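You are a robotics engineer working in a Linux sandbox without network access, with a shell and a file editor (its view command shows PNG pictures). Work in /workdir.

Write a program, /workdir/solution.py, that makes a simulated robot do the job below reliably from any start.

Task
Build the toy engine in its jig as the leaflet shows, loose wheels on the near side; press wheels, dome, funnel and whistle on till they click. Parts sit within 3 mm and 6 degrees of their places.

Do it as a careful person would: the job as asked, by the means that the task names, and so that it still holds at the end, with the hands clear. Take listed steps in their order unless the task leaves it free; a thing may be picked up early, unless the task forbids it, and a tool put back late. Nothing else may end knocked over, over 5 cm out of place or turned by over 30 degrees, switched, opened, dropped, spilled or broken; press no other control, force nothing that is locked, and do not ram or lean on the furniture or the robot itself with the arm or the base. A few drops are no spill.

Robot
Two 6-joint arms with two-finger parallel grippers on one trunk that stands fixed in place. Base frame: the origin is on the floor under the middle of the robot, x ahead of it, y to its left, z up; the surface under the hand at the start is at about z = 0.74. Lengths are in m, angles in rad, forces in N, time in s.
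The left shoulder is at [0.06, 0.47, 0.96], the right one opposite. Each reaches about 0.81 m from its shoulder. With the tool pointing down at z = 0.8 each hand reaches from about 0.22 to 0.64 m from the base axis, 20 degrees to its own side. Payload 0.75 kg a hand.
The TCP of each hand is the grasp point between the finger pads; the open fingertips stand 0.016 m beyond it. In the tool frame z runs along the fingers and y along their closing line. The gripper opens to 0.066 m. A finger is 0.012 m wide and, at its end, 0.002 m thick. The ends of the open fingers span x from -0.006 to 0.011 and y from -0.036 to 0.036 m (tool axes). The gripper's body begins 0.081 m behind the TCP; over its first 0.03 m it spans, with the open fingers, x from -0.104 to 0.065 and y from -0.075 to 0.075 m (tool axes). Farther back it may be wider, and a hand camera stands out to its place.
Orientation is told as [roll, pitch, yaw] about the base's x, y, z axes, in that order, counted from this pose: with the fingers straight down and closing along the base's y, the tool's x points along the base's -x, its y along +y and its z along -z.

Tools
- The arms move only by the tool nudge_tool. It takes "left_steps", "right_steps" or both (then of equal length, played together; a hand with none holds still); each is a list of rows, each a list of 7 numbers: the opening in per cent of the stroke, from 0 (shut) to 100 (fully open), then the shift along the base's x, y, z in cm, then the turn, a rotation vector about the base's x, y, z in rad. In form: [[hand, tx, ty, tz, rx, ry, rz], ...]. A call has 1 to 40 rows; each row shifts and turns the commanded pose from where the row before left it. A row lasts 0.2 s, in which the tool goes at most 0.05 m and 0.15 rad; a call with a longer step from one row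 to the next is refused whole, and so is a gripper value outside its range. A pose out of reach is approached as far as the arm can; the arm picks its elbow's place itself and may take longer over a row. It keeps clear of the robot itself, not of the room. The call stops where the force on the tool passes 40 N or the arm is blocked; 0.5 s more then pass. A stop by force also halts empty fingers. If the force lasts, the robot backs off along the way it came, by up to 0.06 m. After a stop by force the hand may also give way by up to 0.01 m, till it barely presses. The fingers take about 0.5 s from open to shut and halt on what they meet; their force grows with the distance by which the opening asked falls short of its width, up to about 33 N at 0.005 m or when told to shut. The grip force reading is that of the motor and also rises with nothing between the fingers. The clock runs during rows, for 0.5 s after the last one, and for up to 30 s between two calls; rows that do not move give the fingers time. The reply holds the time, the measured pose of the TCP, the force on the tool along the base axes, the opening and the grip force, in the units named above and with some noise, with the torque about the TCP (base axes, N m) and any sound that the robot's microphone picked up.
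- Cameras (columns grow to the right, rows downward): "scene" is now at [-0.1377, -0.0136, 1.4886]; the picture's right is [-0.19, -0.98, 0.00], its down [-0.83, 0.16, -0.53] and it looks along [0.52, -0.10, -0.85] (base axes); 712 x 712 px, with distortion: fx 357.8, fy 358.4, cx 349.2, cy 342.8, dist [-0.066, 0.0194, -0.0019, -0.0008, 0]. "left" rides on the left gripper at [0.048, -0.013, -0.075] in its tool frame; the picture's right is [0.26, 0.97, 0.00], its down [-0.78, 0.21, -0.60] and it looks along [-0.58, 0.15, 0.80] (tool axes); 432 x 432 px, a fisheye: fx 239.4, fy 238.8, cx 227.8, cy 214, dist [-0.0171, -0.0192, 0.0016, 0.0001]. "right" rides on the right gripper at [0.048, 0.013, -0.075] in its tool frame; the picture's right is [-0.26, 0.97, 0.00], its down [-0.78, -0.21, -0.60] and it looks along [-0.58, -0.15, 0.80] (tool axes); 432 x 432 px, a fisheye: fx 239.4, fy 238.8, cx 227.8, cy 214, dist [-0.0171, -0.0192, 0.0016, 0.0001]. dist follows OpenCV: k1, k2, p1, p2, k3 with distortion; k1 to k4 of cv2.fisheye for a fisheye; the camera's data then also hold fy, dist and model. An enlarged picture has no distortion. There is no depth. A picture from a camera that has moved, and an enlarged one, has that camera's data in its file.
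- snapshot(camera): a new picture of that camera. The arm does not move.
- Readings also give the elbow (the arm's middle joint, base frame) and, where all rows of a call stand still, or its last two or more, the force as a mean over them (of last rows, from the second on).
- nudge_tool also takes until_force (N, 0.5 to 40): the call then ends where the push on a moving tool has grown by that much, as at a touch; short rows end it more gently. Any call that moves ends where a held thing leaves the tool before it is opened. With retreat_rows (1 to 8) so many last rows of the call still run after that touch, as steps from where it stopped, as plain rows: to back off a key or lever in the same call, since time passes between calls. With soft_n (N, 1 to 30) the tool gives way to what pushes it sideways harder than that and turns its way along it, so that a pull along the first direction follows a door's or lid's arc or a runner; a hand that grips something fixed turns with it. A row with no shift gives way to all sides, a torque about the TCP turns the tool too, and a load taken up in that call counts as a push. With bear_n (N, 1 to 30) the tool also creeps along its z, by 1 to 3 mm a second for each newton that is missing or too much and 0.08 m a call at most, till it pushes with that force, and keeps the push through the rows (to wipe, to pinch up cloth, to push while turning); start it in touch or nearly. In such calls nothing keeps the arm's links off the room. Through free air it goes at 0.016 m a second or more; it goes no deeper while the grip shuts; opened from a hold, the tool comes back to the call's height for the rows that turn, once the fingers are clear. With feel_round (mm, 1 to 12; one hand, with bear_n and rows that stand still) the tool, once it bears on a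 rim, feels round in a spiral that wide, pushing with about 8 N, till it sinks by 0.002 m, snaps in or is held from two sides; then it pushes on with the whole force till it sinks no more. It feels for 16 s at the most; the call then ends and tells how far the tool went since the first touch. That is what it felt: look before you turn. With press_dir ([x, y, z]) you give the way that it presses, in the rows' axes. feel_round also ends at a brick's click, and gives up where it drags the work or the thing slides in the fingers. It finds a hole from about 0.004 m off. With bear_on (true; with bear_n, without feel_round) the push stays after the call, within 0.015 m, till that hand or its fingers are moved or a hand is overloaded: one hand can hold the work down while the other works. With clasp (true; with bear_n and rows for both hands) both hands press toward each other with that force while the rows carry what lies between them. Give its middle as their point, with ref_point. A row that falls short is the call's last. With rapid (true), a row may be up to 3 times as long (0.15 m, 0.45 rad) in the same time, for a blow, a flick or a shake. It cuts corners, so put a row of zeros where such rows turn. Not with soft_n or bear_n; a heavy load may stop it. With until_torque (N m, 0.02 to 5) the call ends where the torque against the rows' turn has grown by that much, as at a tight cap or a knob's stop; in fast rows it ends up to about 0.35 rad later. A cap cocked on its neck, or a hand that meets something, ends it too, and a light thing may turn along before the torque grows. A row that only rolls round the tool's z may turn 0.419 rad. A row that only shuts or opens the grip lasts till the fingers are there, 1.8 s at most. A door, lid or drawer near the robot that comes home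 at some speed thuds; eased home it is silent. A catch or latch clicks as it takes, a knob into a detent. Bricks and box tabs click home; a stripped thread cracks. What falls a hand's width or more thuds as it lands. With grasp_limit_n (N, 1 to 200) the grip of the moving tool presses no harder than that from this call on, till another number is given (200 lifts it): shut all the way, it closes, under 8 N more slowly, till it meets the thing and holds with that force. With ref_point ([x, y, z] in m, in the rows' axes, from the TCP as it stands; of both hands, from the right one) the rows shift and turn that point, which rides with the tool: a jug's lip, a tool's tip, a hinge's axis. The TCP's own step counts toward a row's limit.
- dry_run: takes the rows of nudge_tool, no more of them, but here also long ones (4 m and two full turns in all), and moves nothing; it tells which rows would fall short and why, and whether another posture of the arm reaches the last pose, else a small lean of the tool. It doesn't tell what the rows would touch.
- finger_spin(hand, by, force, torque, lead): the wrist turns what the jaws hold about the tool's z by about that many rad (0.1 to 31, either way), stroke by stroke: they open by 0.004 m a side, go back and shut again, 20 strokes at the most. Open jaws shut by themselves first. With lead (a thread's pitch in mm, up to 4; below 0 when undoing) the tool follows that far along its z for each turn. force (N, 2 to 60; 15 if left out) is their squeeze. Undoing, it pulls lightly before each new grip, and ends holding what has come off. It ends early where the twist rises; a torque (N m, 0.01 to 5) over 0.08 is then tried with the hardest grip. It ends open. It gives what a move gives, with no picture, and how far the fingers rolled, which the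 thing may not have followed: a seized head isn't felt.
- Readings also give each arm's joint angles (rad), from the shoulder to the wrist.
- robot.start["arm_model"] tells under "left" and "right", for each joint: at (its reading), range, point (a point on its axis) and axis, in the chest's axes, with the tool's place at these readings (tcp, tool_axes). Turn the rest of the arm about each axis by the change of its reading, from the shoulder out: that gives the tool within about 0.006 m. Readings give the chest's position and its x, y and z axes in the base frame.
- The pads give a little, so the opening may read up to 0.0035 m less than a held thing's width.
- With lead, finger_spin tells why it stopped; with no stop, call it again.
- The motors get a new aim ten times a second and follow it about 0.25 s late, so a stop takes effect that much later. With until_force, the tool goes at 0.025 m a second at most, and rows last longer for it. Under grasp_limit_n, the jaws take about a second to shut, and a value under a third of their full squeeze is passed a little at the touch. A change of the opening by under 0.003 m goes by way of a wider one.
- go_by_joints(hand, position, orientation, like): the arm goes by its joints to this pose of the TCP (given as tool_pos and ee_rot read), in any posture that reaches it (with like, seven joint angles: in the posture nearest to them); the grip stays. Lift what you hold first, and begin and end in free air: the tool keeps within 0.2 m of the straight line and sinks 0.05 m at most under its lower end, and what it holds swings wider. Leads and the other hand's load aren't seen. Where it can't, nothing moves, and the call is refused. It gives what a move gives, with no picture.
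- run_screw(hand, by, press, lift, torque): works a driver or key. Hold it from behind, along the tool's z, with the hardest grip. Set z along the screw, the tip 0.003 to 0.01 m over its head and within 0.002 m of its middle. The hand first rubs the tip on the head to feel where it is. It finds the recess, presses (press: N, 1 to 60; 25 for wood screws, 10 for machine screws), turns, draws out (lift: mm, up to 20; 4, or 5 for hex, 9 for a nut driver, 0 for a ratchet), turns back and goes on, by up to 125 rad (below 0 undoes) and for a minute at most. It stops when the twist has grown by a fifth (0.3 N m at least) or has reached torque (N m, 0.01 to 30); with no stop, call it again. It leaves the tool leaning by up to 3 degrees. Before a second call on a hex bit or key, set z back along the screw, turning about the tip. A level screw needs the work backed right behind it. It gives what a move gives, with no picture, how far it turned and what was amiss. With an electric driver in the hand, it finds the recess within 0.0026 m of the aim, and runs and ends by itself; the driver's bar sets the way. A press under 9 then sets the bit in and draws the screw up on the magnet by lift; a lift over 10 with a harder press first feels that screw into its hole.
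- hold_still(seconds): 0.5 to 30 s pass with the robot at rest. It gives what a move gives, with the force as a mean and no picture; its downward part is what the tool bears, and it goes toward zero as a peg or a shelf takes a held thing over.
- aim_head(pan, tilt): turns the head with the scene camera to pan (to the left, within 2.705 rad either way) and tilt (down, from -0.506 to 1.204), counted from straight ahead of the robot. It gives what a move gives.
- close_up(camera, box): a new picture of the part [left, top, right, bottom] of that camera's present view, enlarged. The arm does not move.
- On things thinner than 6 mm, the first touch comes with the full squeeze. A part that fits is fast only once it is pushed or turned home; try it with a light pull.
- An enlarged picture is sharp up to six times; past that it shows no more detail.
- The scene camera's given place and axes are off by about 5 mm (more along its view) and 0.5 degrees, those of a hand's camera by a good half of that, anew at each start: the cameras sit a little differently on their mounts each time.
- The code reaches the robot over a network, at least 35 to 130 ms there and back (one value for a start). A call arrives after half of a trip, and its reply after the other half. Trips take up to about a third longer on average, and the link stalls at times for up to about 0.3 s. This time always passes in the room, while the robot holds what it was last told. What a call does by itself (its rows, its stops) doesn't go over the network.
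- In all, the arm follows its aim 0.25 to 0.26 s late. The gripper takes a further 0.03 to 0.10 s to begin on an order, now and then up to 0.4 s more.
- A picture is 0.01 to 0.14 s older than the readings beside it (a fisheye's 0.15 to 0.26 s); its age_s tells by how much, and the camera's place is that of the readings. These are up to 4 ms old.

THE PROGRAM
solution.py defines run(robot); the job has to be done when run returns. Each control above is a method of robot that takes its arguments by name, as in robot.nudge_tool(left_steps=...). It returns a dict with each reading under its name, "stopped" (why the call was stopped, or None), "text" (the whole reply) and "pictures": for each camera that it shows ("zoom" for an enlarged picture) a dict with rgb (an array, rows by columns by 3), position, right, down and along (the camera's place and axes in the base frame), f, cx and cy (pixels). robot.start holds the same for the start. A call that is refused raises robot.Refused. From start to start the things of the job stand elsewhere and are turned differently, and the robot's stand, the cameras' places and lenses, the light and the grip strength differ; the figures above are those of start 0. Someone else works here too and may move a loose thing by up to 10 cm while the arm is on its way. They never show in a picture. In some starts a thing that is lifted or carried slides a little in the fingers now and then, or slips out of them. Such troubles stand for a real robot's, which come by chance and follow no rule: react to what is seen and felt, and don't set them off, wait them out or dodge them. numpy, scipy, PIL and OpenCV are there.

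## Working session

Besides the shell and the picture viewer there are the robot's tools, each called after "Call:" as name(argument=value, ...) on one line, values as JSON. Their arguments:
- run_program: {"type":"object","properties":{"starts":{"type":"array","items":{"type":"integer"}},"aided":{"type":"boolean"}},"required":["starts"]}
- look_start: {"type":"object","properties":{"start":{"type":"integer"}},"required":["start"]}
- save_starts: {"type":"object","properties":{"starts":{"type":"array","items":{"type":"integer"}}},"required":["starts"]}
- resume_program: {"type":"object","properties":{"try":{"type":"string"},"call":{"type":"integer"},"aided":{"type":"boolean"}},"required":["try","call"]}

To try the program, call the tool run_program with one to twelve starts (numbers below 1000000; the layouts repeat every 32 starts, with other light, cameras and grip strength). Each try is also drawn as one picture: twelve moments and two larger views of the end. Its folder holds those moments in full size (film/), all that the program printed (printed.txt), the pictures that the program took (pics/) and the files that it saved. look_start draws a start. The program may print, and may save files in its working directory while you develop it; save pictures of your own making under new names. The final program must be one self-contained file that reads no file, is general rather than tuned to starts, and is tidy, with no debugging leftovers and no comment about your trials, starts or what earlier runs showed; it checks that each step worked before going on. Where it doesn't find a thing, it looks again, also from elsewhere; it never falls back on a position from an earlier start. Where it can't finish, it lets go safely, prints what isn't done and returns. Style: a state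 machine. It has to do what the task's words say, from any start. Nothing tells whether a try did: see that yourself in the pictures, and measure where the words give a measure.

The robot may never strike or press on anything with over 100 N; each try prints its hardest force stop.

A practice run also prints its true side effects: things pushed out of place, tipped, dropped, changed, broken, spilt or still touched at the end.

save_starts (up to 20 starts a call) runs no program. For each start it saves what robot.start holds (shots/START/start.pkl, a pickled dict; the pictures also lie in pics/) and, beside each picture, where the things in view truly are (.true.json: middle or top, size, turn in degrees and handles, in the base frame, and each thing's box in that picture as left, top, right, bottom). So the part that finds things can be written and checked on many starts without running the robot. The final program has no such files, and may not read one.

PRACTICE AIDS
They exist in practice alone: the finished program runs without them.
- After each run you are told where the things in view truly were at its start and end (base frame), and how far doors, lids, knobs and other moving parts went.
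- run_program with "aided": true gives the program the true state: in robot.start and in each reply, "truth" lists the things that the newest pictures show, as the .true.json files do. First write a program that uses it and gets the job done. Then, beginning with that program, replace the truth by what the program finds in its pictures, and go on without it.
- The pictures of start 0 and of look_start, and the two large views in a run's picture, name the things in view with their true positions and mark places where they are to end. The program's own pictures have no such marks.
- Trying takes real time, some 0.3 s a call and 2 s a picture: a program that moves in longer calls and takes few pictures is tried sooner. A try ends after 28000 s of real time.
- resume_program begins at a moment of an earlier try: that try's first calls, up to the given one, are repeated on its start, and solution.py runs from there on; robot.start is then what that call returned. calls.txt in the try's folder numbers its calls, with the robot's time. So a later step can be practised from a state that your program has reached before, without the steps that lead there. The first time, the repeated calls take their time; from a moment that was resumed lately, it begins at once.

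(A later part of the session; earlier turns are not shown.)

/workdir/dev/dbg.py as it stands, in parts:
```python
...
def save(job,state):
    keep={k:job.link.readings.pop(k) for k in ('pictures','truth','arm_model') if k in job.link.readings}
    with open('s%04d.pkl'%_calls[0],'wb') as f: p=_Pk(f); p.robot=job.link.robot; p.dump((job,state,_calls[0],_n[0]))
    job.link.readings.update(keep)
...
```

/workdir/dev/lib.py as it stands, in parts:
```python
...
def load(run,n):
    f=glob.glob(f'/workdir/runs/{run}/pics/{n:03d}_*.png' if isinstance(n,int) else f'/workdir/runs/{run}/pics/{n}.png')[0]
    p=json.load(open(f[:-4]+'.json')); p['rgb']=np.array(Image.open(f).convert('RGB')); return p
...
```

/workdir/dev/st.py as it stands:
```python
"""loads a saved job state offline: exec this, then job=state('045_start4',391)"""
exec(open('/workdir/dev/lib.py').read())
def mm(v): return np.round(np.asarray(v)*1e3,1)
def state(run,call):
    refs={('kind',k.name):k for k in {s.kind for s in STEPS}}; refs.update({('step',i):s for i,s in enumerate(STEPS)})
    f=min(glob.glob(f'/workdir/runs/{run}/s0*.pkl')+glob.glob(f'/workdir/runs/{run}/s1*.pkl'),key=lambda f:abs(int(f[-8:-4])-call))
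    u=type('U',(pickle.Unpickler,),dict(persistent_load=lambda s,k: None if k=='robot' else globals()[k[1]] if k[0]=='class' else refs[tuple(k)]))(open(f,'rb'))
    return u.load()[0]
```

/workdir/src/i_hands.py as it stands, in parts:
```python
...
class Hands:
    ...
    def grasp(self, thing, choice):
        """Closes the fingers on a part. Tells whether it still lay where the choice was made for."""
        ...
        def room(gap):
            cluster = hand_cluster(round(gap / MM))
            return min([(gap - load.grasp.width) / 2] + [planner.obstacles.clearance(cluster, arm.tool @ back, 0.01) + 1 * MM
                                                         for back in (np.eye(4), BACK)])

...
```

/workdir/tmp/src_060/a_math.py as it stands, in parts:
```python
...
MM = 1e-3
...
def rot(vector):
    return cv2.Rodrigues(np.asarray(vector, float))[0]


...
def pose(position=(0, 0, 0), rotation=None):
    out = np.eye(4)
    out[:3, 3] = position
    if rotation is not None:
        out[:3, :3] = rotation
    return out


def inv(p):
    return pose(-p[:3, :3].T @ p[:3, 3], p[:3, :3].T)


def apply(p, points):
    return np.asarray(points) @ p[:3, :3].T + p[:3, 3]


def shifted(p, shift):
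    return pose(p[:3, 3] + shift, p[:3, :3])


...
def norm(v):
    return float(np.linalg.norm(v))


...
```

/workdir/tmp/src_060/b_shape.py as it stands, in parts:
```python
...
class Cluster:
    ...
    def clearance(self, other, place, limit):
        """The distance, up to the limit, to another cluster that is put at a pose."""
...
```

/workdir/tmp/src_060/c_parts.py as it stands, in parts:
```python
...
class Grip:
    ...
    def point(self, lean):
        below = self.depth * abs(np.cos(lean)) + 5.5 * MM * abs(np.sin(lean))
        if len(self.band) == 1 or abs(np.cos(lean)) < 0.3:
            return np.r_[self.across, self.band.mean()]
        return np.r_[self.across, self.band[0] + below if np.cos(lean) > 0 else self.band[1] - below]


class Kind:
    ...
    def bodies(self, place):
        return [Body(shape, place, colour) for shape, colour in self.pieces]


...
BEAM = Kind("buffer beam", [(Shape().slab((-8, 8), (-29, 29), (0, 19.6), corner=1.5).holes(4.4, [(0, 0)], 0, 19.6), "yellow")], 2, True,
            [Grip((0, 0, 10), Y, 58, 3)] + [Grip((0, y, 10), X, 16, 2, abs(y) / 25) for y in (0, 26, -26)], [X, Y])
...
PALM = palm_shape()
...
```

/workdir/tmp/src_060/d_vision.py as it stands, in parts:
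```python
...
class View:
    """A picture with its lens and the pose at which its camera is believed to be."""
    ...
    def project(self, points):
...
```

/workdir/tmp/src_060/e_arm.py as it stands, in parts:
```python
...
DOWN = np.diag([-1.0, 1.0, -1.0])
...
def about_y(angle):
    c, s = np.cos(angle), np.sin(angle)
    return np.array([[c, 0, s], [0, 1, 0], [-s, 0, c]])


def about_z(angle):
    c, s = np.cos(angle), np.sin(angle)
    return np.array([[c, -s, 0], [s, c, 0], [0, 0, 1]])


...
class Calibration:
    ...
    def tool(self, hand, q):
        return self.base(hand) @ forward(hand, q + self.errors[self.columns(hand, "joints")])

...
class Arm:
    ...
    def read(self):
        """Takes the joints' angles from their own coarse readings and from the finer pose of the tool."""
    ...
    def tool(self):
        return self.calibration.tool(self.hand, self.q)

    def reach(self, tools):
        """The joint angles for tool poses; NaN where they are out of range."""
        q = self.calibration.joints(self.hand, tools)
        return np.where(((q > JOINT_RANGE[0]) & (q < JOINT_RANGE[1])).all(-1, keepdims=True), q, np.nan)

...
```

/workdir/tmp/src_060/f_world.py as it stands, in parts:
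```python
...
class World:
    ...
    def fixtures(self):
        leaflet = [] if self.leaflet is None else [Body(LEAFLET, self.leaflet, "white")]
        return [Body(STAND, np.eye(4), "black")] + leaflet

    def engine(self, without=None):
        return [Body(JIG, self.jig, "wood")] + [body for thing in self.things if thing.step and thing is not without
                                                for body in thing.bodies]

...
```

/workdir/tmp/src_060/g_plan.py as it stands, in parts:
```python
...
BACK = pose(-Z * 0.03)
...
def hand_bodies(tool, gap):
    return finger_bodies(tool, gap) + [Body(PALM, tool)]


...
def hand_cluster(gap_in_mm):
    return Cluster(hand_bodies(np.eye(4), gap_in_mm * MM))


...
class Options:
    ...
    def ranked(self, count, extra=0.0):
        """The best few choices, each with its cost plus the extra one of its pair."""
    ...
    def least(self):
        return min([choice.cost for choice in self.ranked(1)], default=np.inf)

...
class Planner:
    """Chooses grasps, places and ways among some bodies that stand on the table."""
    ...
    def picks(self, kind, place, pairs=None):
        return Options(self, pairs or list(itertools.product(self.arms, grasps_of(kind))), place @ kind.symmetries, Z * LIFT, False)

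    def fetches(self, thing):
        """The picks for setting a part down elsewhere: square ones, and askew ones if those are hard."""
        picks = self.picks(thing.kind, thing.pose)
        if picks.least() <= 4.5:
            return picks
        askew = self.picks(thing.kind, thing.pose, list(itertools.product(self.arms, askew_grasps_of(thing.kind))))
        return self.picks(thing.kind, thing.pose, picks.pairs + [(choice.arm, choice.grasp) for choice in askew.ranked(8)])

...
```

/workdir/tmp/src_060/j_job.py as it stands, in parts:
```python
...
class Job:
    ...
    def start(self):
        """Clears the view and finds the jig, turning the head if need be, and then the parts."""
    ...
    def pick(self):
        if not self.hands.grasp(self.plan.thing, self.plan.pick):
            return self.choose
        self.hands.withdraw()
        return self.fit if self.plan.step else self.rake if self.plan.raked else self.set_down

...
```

View /workdir/start0/pics/000_scene.png

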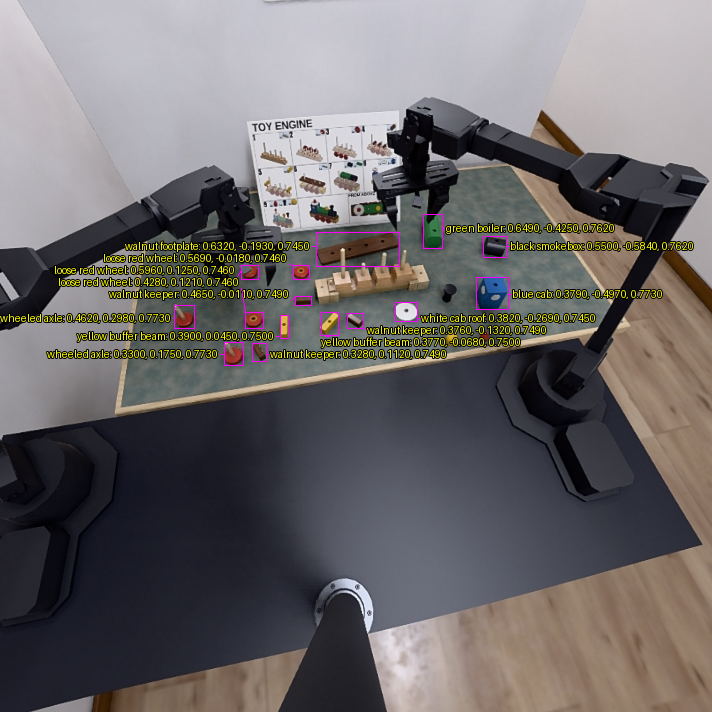

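```bash
cd /workdir; awk '$1>=441 && $1<=463' runs/060_start40/o.txt | cut -c1-200; sed -n 217,228p runs/060_start40/calls.txt | cut -c1-300; cat > tmp/hu2.py <<'E'
exec(open('/workdir/dev/st.py').read())
for run,n in (('060_start40',226),('060_start40',264),('060_start40',283),('060_start40',302),('060_start40',175),('060_start8',321),('060_start8',342),('060_start8',452)):
    job=state(run,n); p=job.plan; a=p.pick.arm; w=job.world
    pl=Planner(w,job.arms,w.bodies(p.thing)); print(run,n,'opening',p.pick.grasp.opening)
    H=hand_cluster(round(p.pick.grasp.opening/MM))
    for name,T in [('hover',shifted(p.pick.tool@BACK,Z*.025))]+[(b,p.pick.tool@pose(-Z*b)) for b in (.03,.022,.012,.004,0)]+[('goal',a.calibration.tool(a.hand,a.goal)),('is',a.tool)]:
        tops=[mm(apply(inv(T)@w.jig,np.array([0,y,t])*MM)).round() for y,t in ((78,154),(-26,122.2),(-78,122.2))]
        print('  ',name,'clr %.1f'%mm(pl.obstacles.clearance(H,T,.03)),*tops, 'q',a.reach(T).round(2))
E
python3 tmp/hu2.py
```

```text
 441   survey missing [] fallen []
 441 PLAN s217 [the axle at +52 mm] buffer beam at [490. -20.] right lean 33>33 w 16.0 cost 2.8+1.7 to [ 614. -473.] 7s
 441 PICK call 217 real 581
 459   locate buffer beam v72 1.00/49 True [-0.  -0.4 -0.5  0.  -0.   6.9]
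 462   locate buffer beam v73 1.00/50 True [-0.1  0.4 -0.   0.   0.  -0.9]
 463 TROUBLE something holds the right hand up
 463 RECOVER call 226 real 597
217 442.1 s close_up
218 449.2 s nudge_tool
219 456.1 s nudge_tool
220 457.9 s nudge_tool
221 458.9 s hold_still
222 459.0 s snapshot
223 460.5 s nudge_tool
224 461.6 s hold_still
225 461.7 s snapshot
226 463.1 s nudge_tool
227 464.2 s nudge_tool
228 465.8 s nudge_tool
060_start40 226 opening 0.027
   hover clr 17.1 [-136.   36.   -4.] [-34.  68. -29.] [  8.  86. -54.] q [ 0.55  1.02  0.84  0.65  1.3  -1.51]
   0.03 clr 7.5 [-149.   39.  -25.] [-48.  71. -50.] [ -6.  88. -75.] q [ 0.55  1.06  0.84  0.66  1.26 -1.53]
   0.022 clr 6.7 [-149.   39.  -33.] [-48.  71. -58.] [ -6.  88. -83.] q [ 0.56  1.08  0.83  0.66  1.25 -1.53]
   0.012 clr 5.6 [-149.   39.  -43.] [-48.  71. -68.] [ -6.  88. -93.] q [ 0.57  1.09  0.83  0.66  1.24 -1.53]
   0.004 clr 4.8 [-149.   39.  -51.] [-48.  71. -76.] [  -6.   88. -101.] q [ 0.57  1.11  0.82  0.66  1.23 -1.53]
   0 clr 4.4 [-149.   39.  -55.] [-48.  71. -80.] [  -6.   88. -105.] q [ 0.58  1.12  0.81  0.66  1.22 -1.53]
   goal clr 5.2 [-150.   38.  -52.] [-49.  71. -76.] [  -7.   89. -101.] q [ 0.57  1.11  0.81  0.66  1.23 -1.53]
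   is clr 20.4 [-151.   61.  -18.] [-50.  88. -46.] [ -8. 102. -73.] q [ 0.53  1.08  0.79  0.67  1.24 -1.51]
060_start40 264 opening 0.027
   hover clr 17.5 [-138.   41.    8.] [-38.  70. -25.] [  2.  87. -53.] q [ 0.52  1.03  0.86  0.74  1.29 -1.54]
   0.03 clr 8.7 [-153.   44.  -12.] [-53.  73. -44.] [-13.  90. -73.] q [ 0.52  1.07  0.86  0.75  1.26 -1.57]
   0.022 clr 7.7 [-153.   44.  -20.] [-53.  73. -52.] [-13.  90. -81.] q [ 0.53  1.08  0.86  0.75  1.25 -1.57]
   0.012 clr 6.3 [-153.   44.  -30.] [-53.  73. -62.] [-13.  90. -91.] q [ 0.54  1.1   0.85  0.75  1.24 -1.57]
   0.004 clr 5.3 [-153.   44.  -38.] [-53.  73. -70.] [-13.  90. -99.] q [ 0.55  1.12  0.84  0.76  1.23 -1.57]
   0 clr 4.9 [-153.   44.  -42.] [-53.  73. -74.] [ -13.   90. -103.] q [ 0.55  1.12  0.84  0.76  1.22 -1.57]
   goal clr 5.3 [-154.   44.  -38.] [-54.  73. -70.] [-14.  90. -99.] q [ 0.55  1.12  0.84  0.76  1.22 -1.57]
   is clr 21.2 [-150.   66.   -4.] [-50.  90. -41.] [-10. 103. -71.] q [ 0.5   1.09  0.81  0.76  1.24 -1.54]
060_start40 283 opening 0.034
   hover clr 17.6 [140. -31. -15.] [ 39. -67. -32.] [ -4. -86. -54.] q [0.56 1.02 0.82 0.57 1.31 1.64]
   0.03 clr 7.0 [152. -32. -36.] [ 51. -68. -53.] [  8. -87. -76.] q [0.56 1.06 0.82 0.58 1.27 1.61]
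   0.022 clr 6.5 [152. -32. -44.] [ 51. -68. -61.] [  8. -87. -84.] q [0.57 1.07 0.82 0.58 1.26 1.61]
   0.012 clr 5.6 [152. -32. -54.] [ 51. -68. -71.] [  8. -87. -94.] q [0.58 1.09 0.81 0.58 1.24 1.62]
   0.004 clr 5.0 [152. -32. -62.] [ 51. -68. -79.] [   8.  -87. -102.] q [0.59 1.11 0.81 0.58 1.23 1.62]
   0 clr 3.4 [152. -32. -66.] [ 51. -68. -83.] [   8.  -87. -106.] q [0.59 1.11 0.8  0.58 1.23 1.62]
   goal clr 18.1 [156. -52. -30.] [ 53. -83. -50.] [ 10. -99. -74.] q [0.55 1.07 0.79 0.58 1.24 1.65]
   is clr 18.1 [156. -52. -30.] [ 53. -83. -50.] [ 10. -99. -74.] q [0.55 1.07 0.79 0.58 1.24 1.65]
060_start40 302 opening 0.027
   hover clr 18.0 [-140.   45.   31.] [-47.  71. -17.] [-12.  87. -52.] q [ 0.47  1.03  0.95  0.93  1.27 -1.68]
   0.03 clr 9.1 [-159.   48.   14.] [-65.  75. -34.] [-30.  90. -69.] q [ 0.47  1.08  0.94  0.94  1.25 -1.71]
   0.022 clr 7.8 [-159.   48.    6.] [-65.  75. -42.] [-30.  90. -77.] q [ 0.48  1.1   0.93  0.94  1.23 -1.71]
   0.012 clr 6.2 [-159.   48.   -4.] [-65.  75. -52.] [-30.  90. -87.] q [ 0.49  1.11  0.92  0.95  1.22 -1.7 ]
   0.004 clr 5.0 [-159.   48.  -12.] [-65.  75. -60.] [-30.  90. -95.] q [ 0.5   1.13  0.91  0.95  1.21 -1.7 ]
   0 clr 4.0 [-159.   48.  -16.] [-65.  75. -64.] [-30.  90. -99.] q [ 0.51  1.13  0.9   0.95  1.21 -1.7 ]
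   goal clr 4.7 [-160.   48.  -11.] [-66.  74. -60.] [-31.  90. -95.] q [ 0.5   1.12  0.92  0.95  1.21 -1.71]
   is clr 16.4 [-151.   80.   27.] [-58.  97. -27.] [-24. 107. -64.] q [ 0.45  1.09  0.9   0.97  1.21 -1.65]
060_start40 175 opening 0
   hover clr 10.6 [ 38. -61. -69.] [   8. -112.   22.] [ -12. -147.   56.] q [-0.66  0.91  1.09 -0.73  0.82  0.32]
   0.03 clr 3.7 [ 30. -75. -88.] [  -0. -126.    3.] [ -20. -160.   37.] q [-0.66  0.96  1.09 -0.76  0.79  0.37]
   0.022 clr 3.7 [ 30. -75. -96.] [  -0. -126.   -5.] [ -20. -160.   29.] q [-0.67  0.98  1.07 -0.75  0.79  0.36]
   0.012 clr 3.7 [  30.  -75. -106.] [  -0. -126.  -15.] [ -20. -160.   19.] q [-0.68  1.01  1.03 -0.75  0.78  0.35]
   0.004 clr 6.2 [  30.  -75. -114.] [  -0. -126.  -23.] [ -20. -160.   11.] q [-0.69  1.04  1.   -0.74  0.78  0.34]
   0 clr 7.1 [  30.  -75. -118.] [  -0. -126.  -27.] [ -20. -160.    7.] q [-0.69  1.05  0.99 -0.74  0.78  0.33]
   goal clr 4.5 [  29.  -75. -112.] [  -1. -126.  -20.] [ -22. -160.   13.] q [-0.69  1.03  1.01 -0.75  0.78  0.34]
   is clr 23.3 [ 58. -91. -90.] [  37. -145.    2.] [  22. -180.   37.] q [-0.63  1.02  0.99 -0.75  0.78  0.3 ]
060_start8 321 opening 0
   hover clr 18.3 [177. -54.  26.] [ 70. -53.   6.] [ 24. -57. -18.] q [0.46 0.82 1.2  0.64 1.23 1.8 ]
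   0.03 clr 13.5 [188. -61.   5.] [ 82. -60. -16.] [ 36. -63. -39.] q [0.46 0.86 1.2  0.65 1.19 1.77]
   0.022 clr 11.8 [188. -61.  -3.] [ 82. -60. -24.] [ 36. -63. -47.] q [0.47 0.88 1.21 0.65 1.18 1.76]
   0.012 clr 8.7 [188. -61. -13.] [ 82. -60. -34.] [ 36. -63. -57.] q [0.48 0.89 1.21 0.66 1.16 1.76]
   0.004 clr 6.6 [188. -61. -21.] [ 82. -60. -42.] [ 36. -63. -65.] q [0.49 0.9  1.21 0.66 1.14 1.76]
   0 clr 5.3 [188. -61. -25.] [ 82. -60. -46.] [ 36. -63. -69.] q [0.49 0.91 1.21 0.67 1.14 1.76]
   goal clr 1.3 [189. -60. -35.] [ 82. -59. -55.] [ 36. -63. -79.] q [0.5  0.93 1.2  0.67 1.13 1.76]
   is clr 6.9 [188. -68. -18.] [ 81. -66. -41.] [ 36. -68. -65.] q [0.48 0.91 1.2  0.67 1.12 1.76]
060_start8 342 opening 0
   hover clr 19.0 [172.  23. -16.] [ 75. -25.  -8.] [ 32. -53. -18.] q [0.54 1.01 0.76 0.4  1.58 1.56]
   0.03 clr 14.5 [181.  18. -39.] [ 84. -30. -31.] [ 41. -58. -41.] q [0.54 1.05 0.78 0.4  1.53 1.54]
   0.022 clr 12.4 [181.  18. -47.] [ 84. -30. -39.] [ 41. -58. -49.] q [0.55 1.05 0.8  0.4  1.51 1.54]
   0.012 clr 9.1 [181.  18. -57.] [ 84. -30. -49.] [ 41. -58. -59.] q [0.56 1.05 0.82 0.41 1.48 1.53]
   0.004 clr 7.0 [181.  18. -65.] [ 84. -30. -57.] [ 41. -58. -67.] q [0.56 1.06 0.84 0.41 1.46 1.53]
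   0 clr 5.6 [181.  18. -69.] [ 84. -30. -61.] [ 41. -58. -71.] q [0.56 1.06 0.84 0.41 1.45 1.53]
   goal clr 4.6 [179.  16. -72.] [ 82. -32. -64.] [ 39. -60. -74.] q [0.57 1.08 0.81 0.41 1.47 1.53]
   is clr 11.1 [185.  13. -64.] [ 88. -35. -56.] [ 45. -62. -67.] q [0.55 1.08 0.8  0.41 1.47 1.53]
060_start8 452 opening 0
   hover clr 16.1 [176. -52.  49.] [ 72. -52.  16.] [ 29. -58. -13.] q [0.42 0.85 1.2  0.77 1.27 1.69]
   0.03 clr 11.2 [190. -60.  30.] [ 86. -60.  -4.] [ 43. -66. -32.] q [0.42 0.9  1.2  0.78 1.24 1.66]
   0.022 clr 9.6 [190. -60.  22.] [ 86. -60. -12.] [ 43. -66. -40.] q [0.43 0.91 1.2  0.79 1.22 1.66]
   0.012 clr 8.5 [190. -60.  12.] [ 86. -60. -22.] [ 43. -66. -50.] q [0.44 0.93 1.2  0.8  1.21 1.65]
   0.004 clr 5.9 [190. -60.   4.] [ 86. -60. -30.] [ 43. -66. -58.] q [0.45 0.94 1.2  0.8  1.19 1.65]
   0 clr 4.5 [190. -60.  -0.] [ 86. -60. -34.] [ 43. -66. -62.] q [0.45 0.94 1.2  0.81 1.19 1.65]
   goal clr -0.5 [193. -51. -10.] [ 89. -55. -41.] [ 46. -62. -70.] q [0.46 0.96 1.19 0.8  1.2  1.63]
   is clr 5.1 [190. -56.   1.] [ 87. -58. -32.] [ 44. -65. -61.] q [0.45 0.95 1.19 0.81 1.2  1.63]
```

```bash
cd /workdir; ls runs/060_start40/film runs/060_start40/pics | head -30; python3 - <<'E'
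from PIL import Image
import glob
ims=[Image.open('start0/pics/000_scene.png').crop((350,90,500,240)).resize((600,600),Image.BICUBIC)]
F=sorted(glob.glob('runs/060_start40/film/*'))
for f in (F[5],F[6],F[7],F[3],F[4]):
    im=Image.open(f); w=im.size[0]/712
    ims.append(im.crop([int(v*w) for v in (260,160,460,360)]).resize((600,600),Image.BICUBIC))
o=Image.new('RGB',(1800,1200))
for i,im in enumerate(ims): o.paste(im.convert('RGB').point(lambda v:int(255*(v/255)**.6)),(i%3*600,i//3*600))
o.save('tmp/a.jpg',quality=88)
E
```

```text
runs/060_start40/film:
00_0s.png
01_33s.png
02_65s.png
03_121s.png
04_155s.png
05_244s.png
06_300s.png
07_403s.png
08_473s.png
09_569s.png
10_632s.png
11_711s.png

runs/060_start40/pics:
000_left.json
000_left.png
000_right.json
000_right.png
000_scene.json
000_scene.png
004_scene.json
004_scene.png
005_zoom.json
005_zoom.png
006_scene.json
006_scene.png
007_zoom.json
007_zoom.png
008_zoom.json
```

View /workdir/tmp/a.jpg

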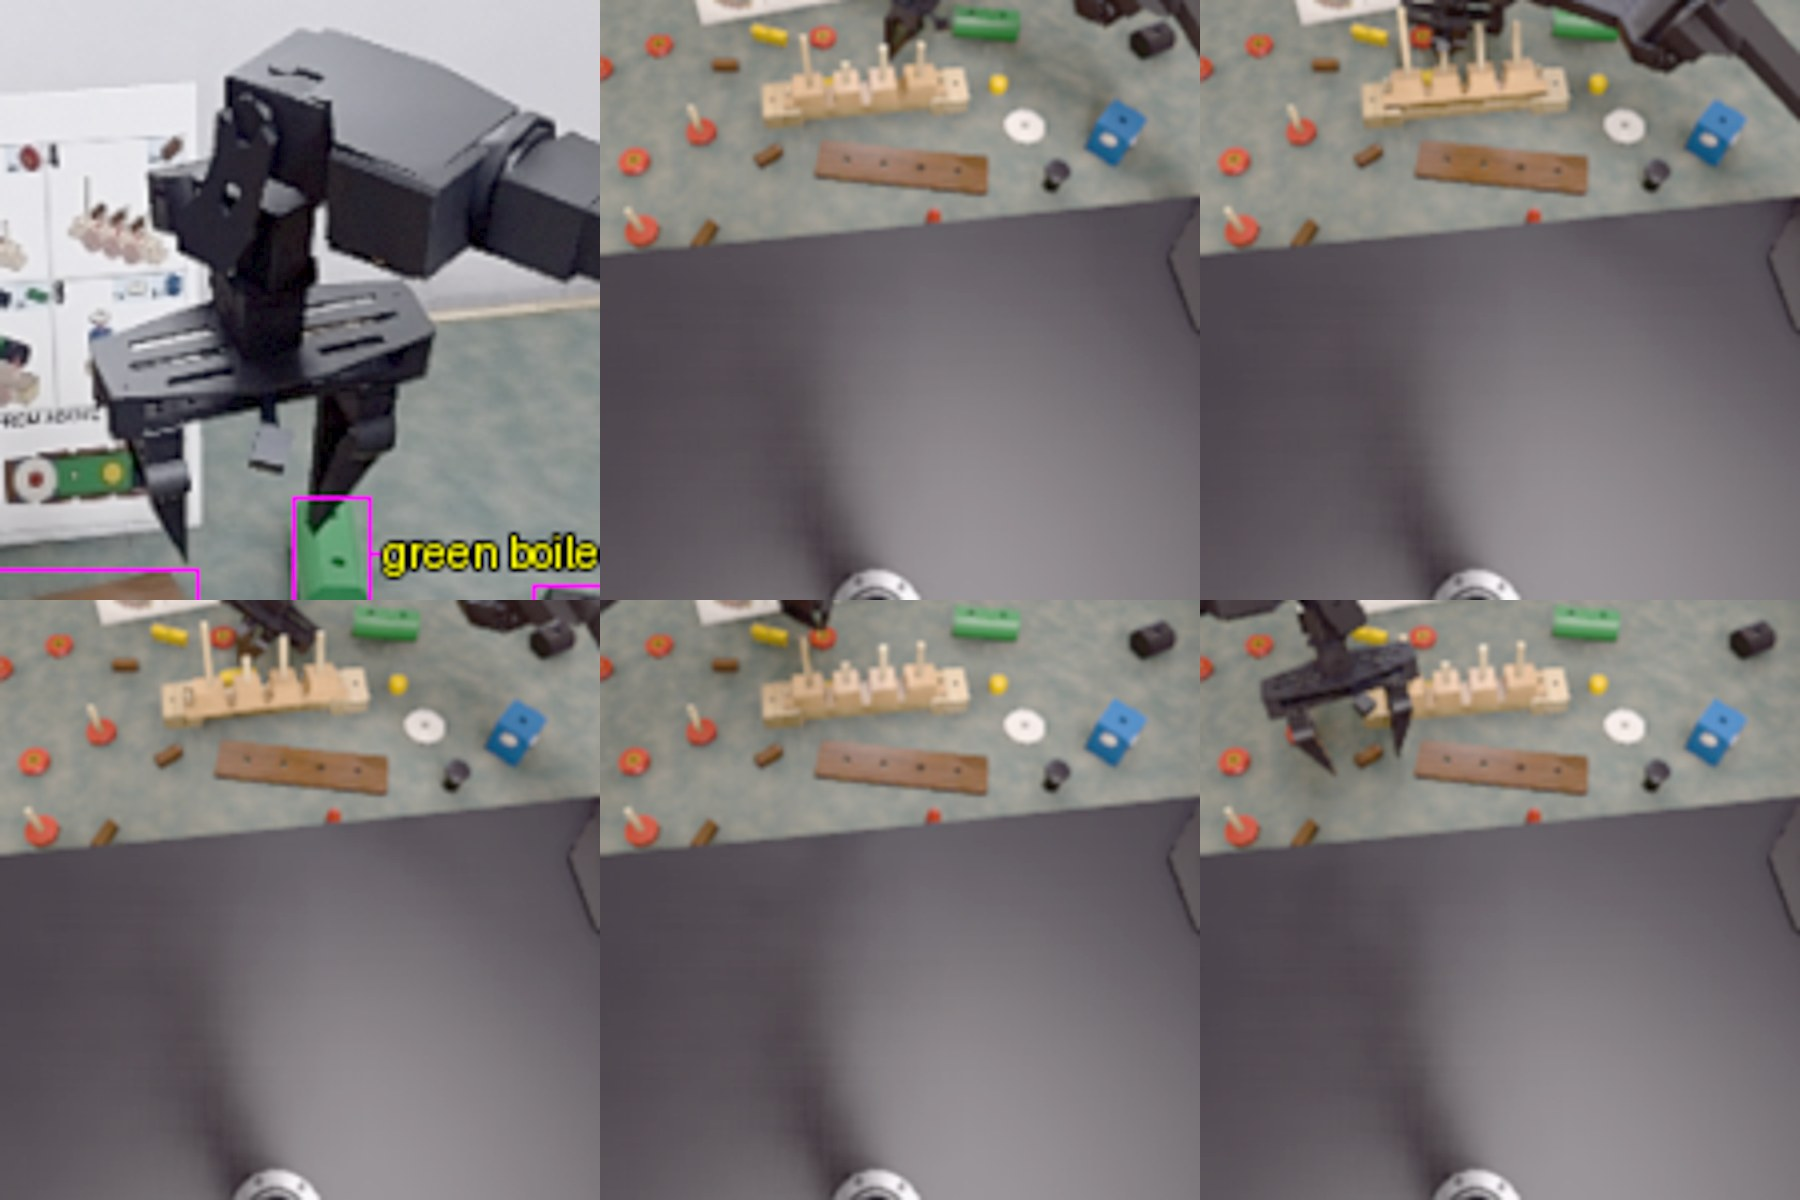

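```bash
cd /workdir; cat dev/lib.py | head -30; ls shots | head -3; cat > tmp/ov.py <<'E'
exec(open('/workdir/dev/lib.py').read())
from PIL import Image
o=Image.new('RGB',(1800,1200)); i=0
for st,hand in ((0,'right'),(0,'left'),(1,'right'),(1,'left'),(2,'right'),(3,'left')):
    S=pickle.load(open(f'/workdir/shots/{st}/start.pkl','rb')); p=S['pictures']['scene']; v=View(p)
    r,pi,y=S[hand+'_ee_rot']; T=pose(S[hand+'_tool_pos'],about_z(y)@about_y(pi)@rot(X*r)@DOWN)
    c=v.project(apply(T,(0,0,-.07))).astype(int); h=60; s=5
    im=cv2.resize((255*(np.asarray(p['rgb'])[c[1]-h:c[1]+h,c[0]-h:c[0]+h]/255.)**.55).astype(np.uint8),None,fx=s,fy=s,interpolation=cv2.INTER_CUBIC)
    for b in hand_bodies(T,.066):
        for k,cs in enumerate(b.shape.corners):
            uv=(v.project(apply(b.pose,cs))-c+h+.5)*s-.5
            cv2.polylines(im,[cv2.convexHull(uv.astype(np.int32))],True,[(0,255,0),(255,0,0),(255,255,0),(0,255,255)][k] if b.shape is PALM else (255,0,255),1,cv2.LINE_AA)
    o.paste(Image.fromarray(im),(i%3*600,i//3*600)); i+=1
o.save('/workdir/tmp/a.jpg',quality=90)
E
python3 tmp/ov.py
```

```text
import os; os.environ['OMP_NUM_THREADS']='1'; os.environ['OPENBLAS_NUM_THREADS']='1'
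import glob,json,pickle,time,sys
from PIL import Image
for _f in sorted(glob.glob('/workdir/src/*.py')): exec(compile(open(_f).read(),_f,'exec'))
np.set_printoptions(precision=2,suppress=True,linewidth=170)
def load(run,n):
    f=glob.glob(f'/workdir/runs/{run}/pics/{n:03d}_*.png' if isinstance(n,int) else f'/workdir/runs/{run}/pics/{n}.png')[0]
    p=json.load(open(f[:-4]+'.json')); p['rgb']=np.array(Image.open(f).convert('RGB')); return p
def names_of(run): return [f.split('/')[-1][:-4] for f in sorted(glob.glob(f'/workdir/runs/{run}/pics/*.png'))]
def tile(ims,cols,out='/workdir/tmp/m.png'):
    while len(ims)%cols: ims=ims+[ims[0]*0]
    Image.fromarray(np.vstack([np.hstack(ims[i:i+cols]) for i in range(0,len(ims),cols)])).save(out)
def dots(im,uv,col,s=1,r=12):
    for u,w in uv: cv2.circle(im,(int(((u+.5)*s-.5)*16),int(((w+.5)*s-.5)*16)),r,col,-1,cv2.LINE_AA,4)
KINDS=list(dict.fromkeys(s.kind for s in STEPS))
def kind_of(name): return next((k for k in KINDS[::-1] if name.endswith(k.name)),None)
def truth(st):
    d={}
    for f in sorted(glob.glob(f'/workdir/shots/{st}/pics/*.true.json')):
        for t in json.load(open(f))['things']: d[t['name'],tuple(t['centre'])]=t
    return list(d.values())
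def overlay(v,rgb,bodies,s=1,hiders=(),im=None,col=(0,255,0)):
    if im is None: im=cv2.resize(rgb,None,fx=s,fy=s,interpolation=cv2.INTER_CUBIC)
    o=Outline(v,bodies,list(hiders),np.eye(4),spacing=4/s); dots(im,v.project(o.points),col,s,11); return im
def hand_views(run,ns):
    out=[]
    for n in ns:
        d=pickle.load(open(f'/workdir/runs/{run}/v{n:03d}.pkl','rb')); v=View(d['picture']); v.pose=d['pose']; v.mat=d['mat']; v.rgb=np.asarray(d['picture']['rgb'])
        w=World(d['jig']); w.leaflet=d['leaflet']
        for nm,p,f in d['things']: t=Thing(kind_of(nm),p); t.fitted=f; w.things.append(t)
0
1
10
```

View /workdir/tmp/a.jpg

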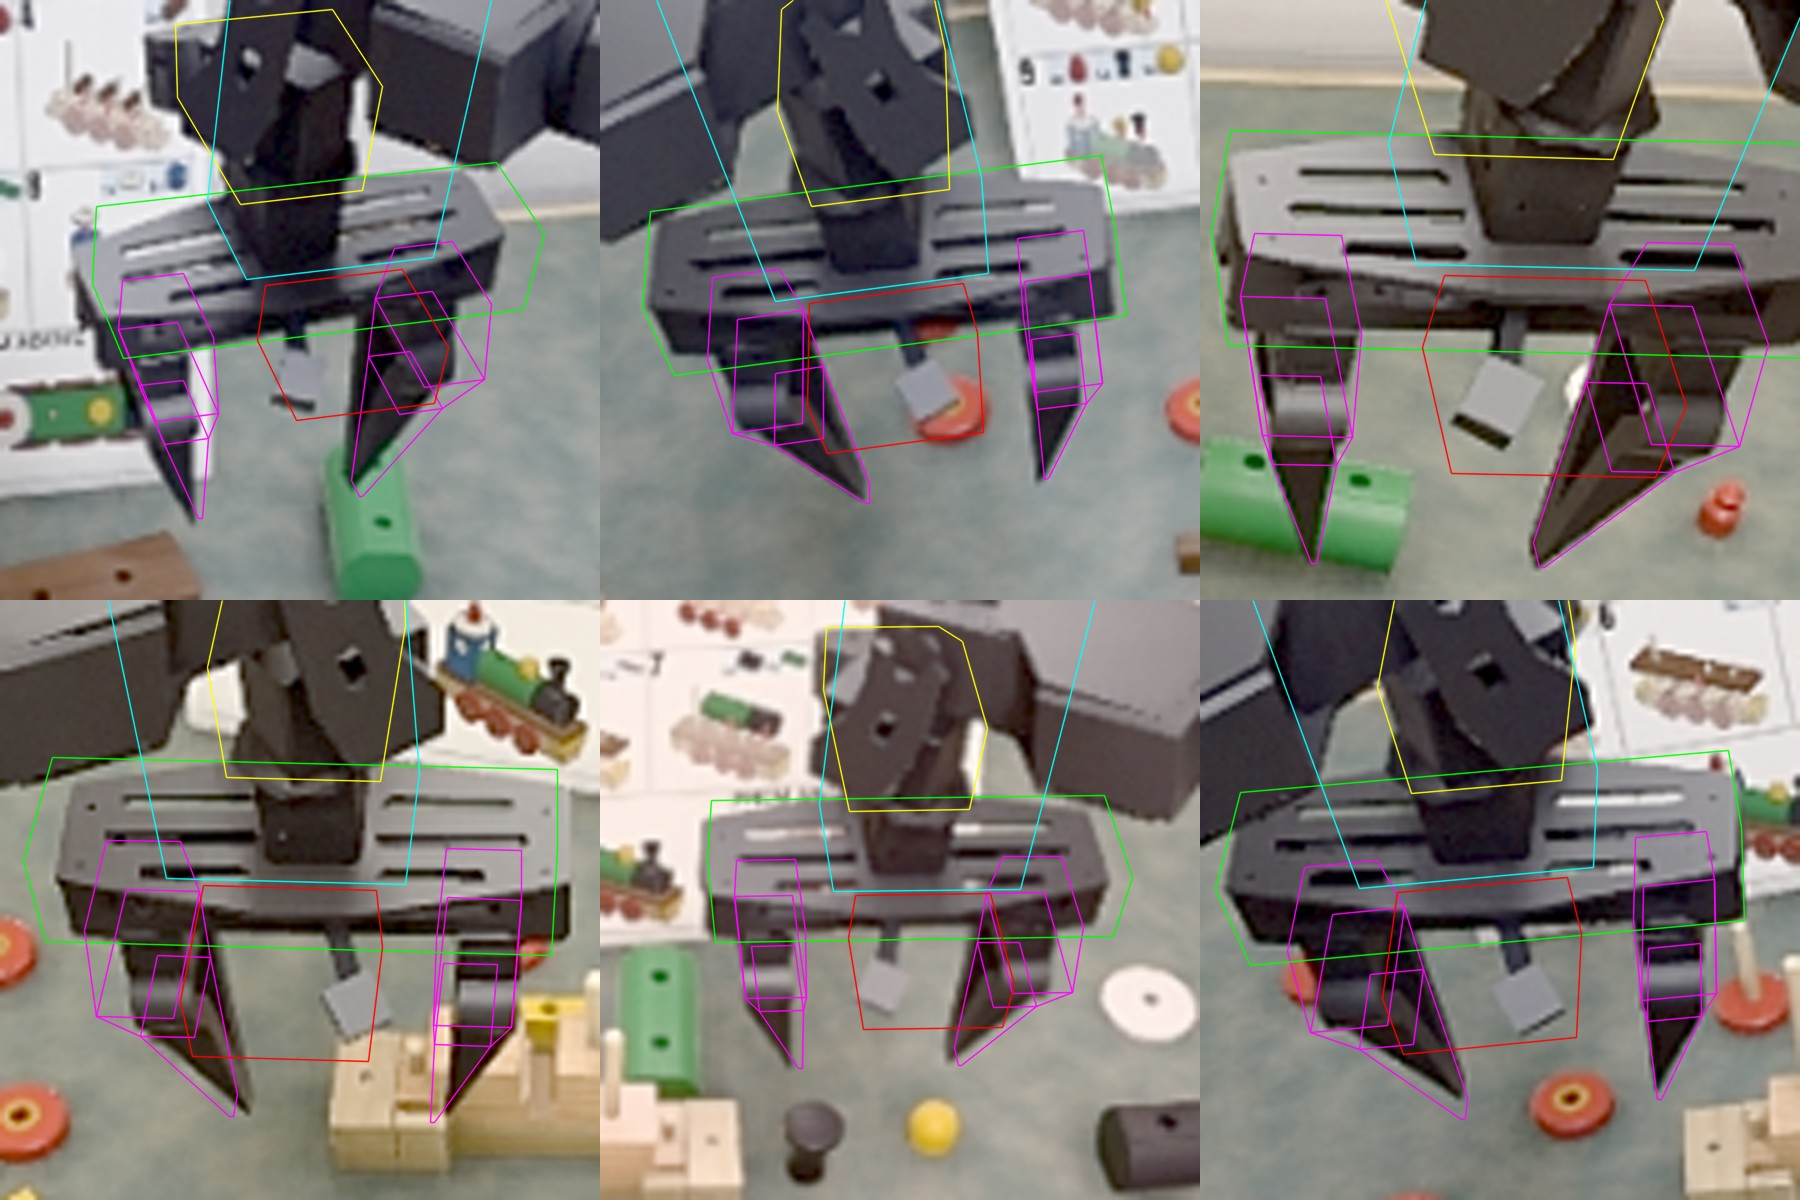

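```bash
cd /workdir; awk '$1>=780 && $1<=950' runs/060_start8/o.txt | cut -c1-170 | grep -v "engine v" | tail -32; python3 - <<'E'
from PIL import Image
import glob,re
calls=[l.split() for l in open('runs/060_start8/calls.txt')]
F=sorted(glob.glob('runs/060_start8/pics/*_scene.png'),key=lambda f:int(f.split('/')[-1].split('_')[0]))
o=Image.new('RGB',(1600,900))
from PIL import ImageDraw
for i,f in enumerate(F[2:14]):
    n=int(f.split('/')[-1].split('_')[0]); g=f.replace('%03d_scene'%n,'%03d_zoom'%(n+1))
    im=Image.open(g).convert('RGB'); w=im.size[0]; im=im.crop((int(w*.15),int(w*.45),int(w*.88),w)).resize((400,300)); ImageDraw.Draw(im).text((5,5),f'{n} {calls[n-1][1]}',fill='red'); o.paste(im,(i%4*400,i//4*300))
o.save('tmp/a.jpg',quality=90)
E
cat > tmp/l8.py <<'E'
exec(open('/workdir/dev/st.py').read())
job=state('060_start8',98); w=job.world; t=min((t for t in w.things if t.kind is BEAM),key=lambda t:norm(t.middle-w.jig[:3,3]))
print(mm(apply(inv(w.jig),t.middle)), (inv(w.jig)@t.pose)[:2,:2])
pl=Planner(w,job.arms,w.fixtures()+w.engine()); p0=t.pose; print('room',pl.room(BEAM,p0))
for dx in (0,6,12):
  for dy in (-110,-100,-90,-80,-70,-55,-40,20):
    t.pose=shifted(p0,w.jig[:3,:3]@np.array([dx,dy,0])*MM); f=pl.fetches(t).ranked(1)
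    print(dx,dy,'%.1f'%pl.picks(BEAM,t.pose).least(),[(round(c.cost,1),c.grasp.width,(w.jig[:3,:3].T@c.tool[:3,2]).round(2)) for c in f])
E
python3 tmp/l8.py
```

```text
 794 PLAN s251 [the axle at +52 mm] footplate at [316. -93.] right lean 30>60 w 58.0 cost 0.4+9.6 RAKE buffer beam [  20. -103.] 39s
 794 VERIFY call 251 real 1288
 827   locate buffer beam v88 0.91/81 True [ 0.3  0.5  4.3  0.  -0.   0.2]
 827   examine buffer beam True
 827 PLAN s256 [the axle at +52 mm] footplate at [316. -93.] right lean 30>60 w 58.0 cost 0.4+9.2 RAKE buffer beam [  20. -103.] 28s
 827 VERIFY call 256 real 1331
 852   locate buffer beam v90 0.92/80 True [-0.1  0.1  4.   0.   0.   0.4]
 852   examine buffer beam True
 852 PICK call 261 real 1344
 861   locate footplate v91 1.00/194 True [-2.  -0.4  0.2 -0.   0.   1.1]
 863   locate footplate v92 1.00/198 True [ 0.1  0.1 -0.1  0.   0.   0. ]
 864   settle n 0 [ 0.1 -0.1  0.7 -0.6 -5.7 -2. ]
 865   settle n 1 [ 0.5 -0.3  0.2 -0.1 -4.4  1.4]
 867   gap 0.0 -> 57.7
 868 RAKE call 273 real 1355
 879   held v93 0.98 n 199 0.98  [-0.1  0.1  0.  -0.7 -1.3 -3.1] gap 57.7
 882   settle n 1 [ 0.5  1.1  0.9  4.8 -5.6  5.7]
 898   held v94 1.00 n 193 1.00  [ 0.1  0.  -0.2 -0.2 -2.2 -2.4] gap 57.7
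 902   adv False n 4 end -1.5 miss [-1.  -1.7 -0.2 -4.1  2.3  0.7] lag [0.8 1.4 2.5]
 905   gap 66.0 -> 66.1
 907   locate footplate v95 1.00/197 True [ 1.   2.3  0.1 -0.   0.  -5.5]
 907 SURVEY call 297 real 1391
 916   locate buffer beam v97 0.65/108 True [ -15.1   11.3    0.5   -0.    -0.  -223.9]
 916   examine buffer beam True
 925   survey missing [] fallen [('buffer beam', array([ 465., -120.,  752.]))]
 925 PLAN s311 [the axle at +52 mm] buffer beam at [ 465. -120.] right lean 32 cost 5.1 DRAG [54. 11.] 10s
 925 DRAG call 311 real 1423
 944   locate buffer beam v105 0.83/32 True [  0.4   2.2  -1.9  -0.    0.  -43.3]
 946   locate buffer beam v106 0.93/39 True [-0.7  0.9 -3.8  0.   0.  35.6]
 948 TROUBLE something holds the right hand up
 948 RECOVER call 321 real 1437
 949 SURVEY call 322 real 1437
[27.  37.7  9.8] [[ 1.   -0.04]
 [ 0.04  1.  ]]
room -0.001985343478033974
0 -110 inf []
0 -100 inf []
0 -90 inf []
0 -80 inf []
0 -70 inf []
0 -55 inf []
0 -40 inf []
0 20 inf []
6 -110 inf []
6 -100 inf []
6 -90 inf []
6 -80 inf [(np.float64(4.7), 0.058, array([-0.26, -0.  , -0.96]))]
6 -70 inf []
6 -55 inf []
6 -40 inf []
6 20 inf []
12 -110 2.5 [(np.float64(2.5), 0.058, array([-0.21, -0.01, -0.98]))]
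12 -100 2.7 [(np.float64(2.7), 0.058, array([-0.21, -0.01, -0.98]))]
12 -90 3.0 [(np.float64(3.0), 0.058, array([-0.21, -0.01, -0.98]))]
12 -80 2.7 [(np.float64(2.7), 0.058, array([-0.21, -0.01, -0.98]))]
12 -70 4.5 [(np.float64(4.5), 0.058, array([-0.21, -0.01, -0.98]))]
12 -55 inf [(np.float64(2.4), 0.058, array([-0.15,  0.16, -0.98]))]
12 -40 inf [(np.float64(2.9), 0.058, array([-0.15,  0.16, -0.98]))]
12 20 inf []
```

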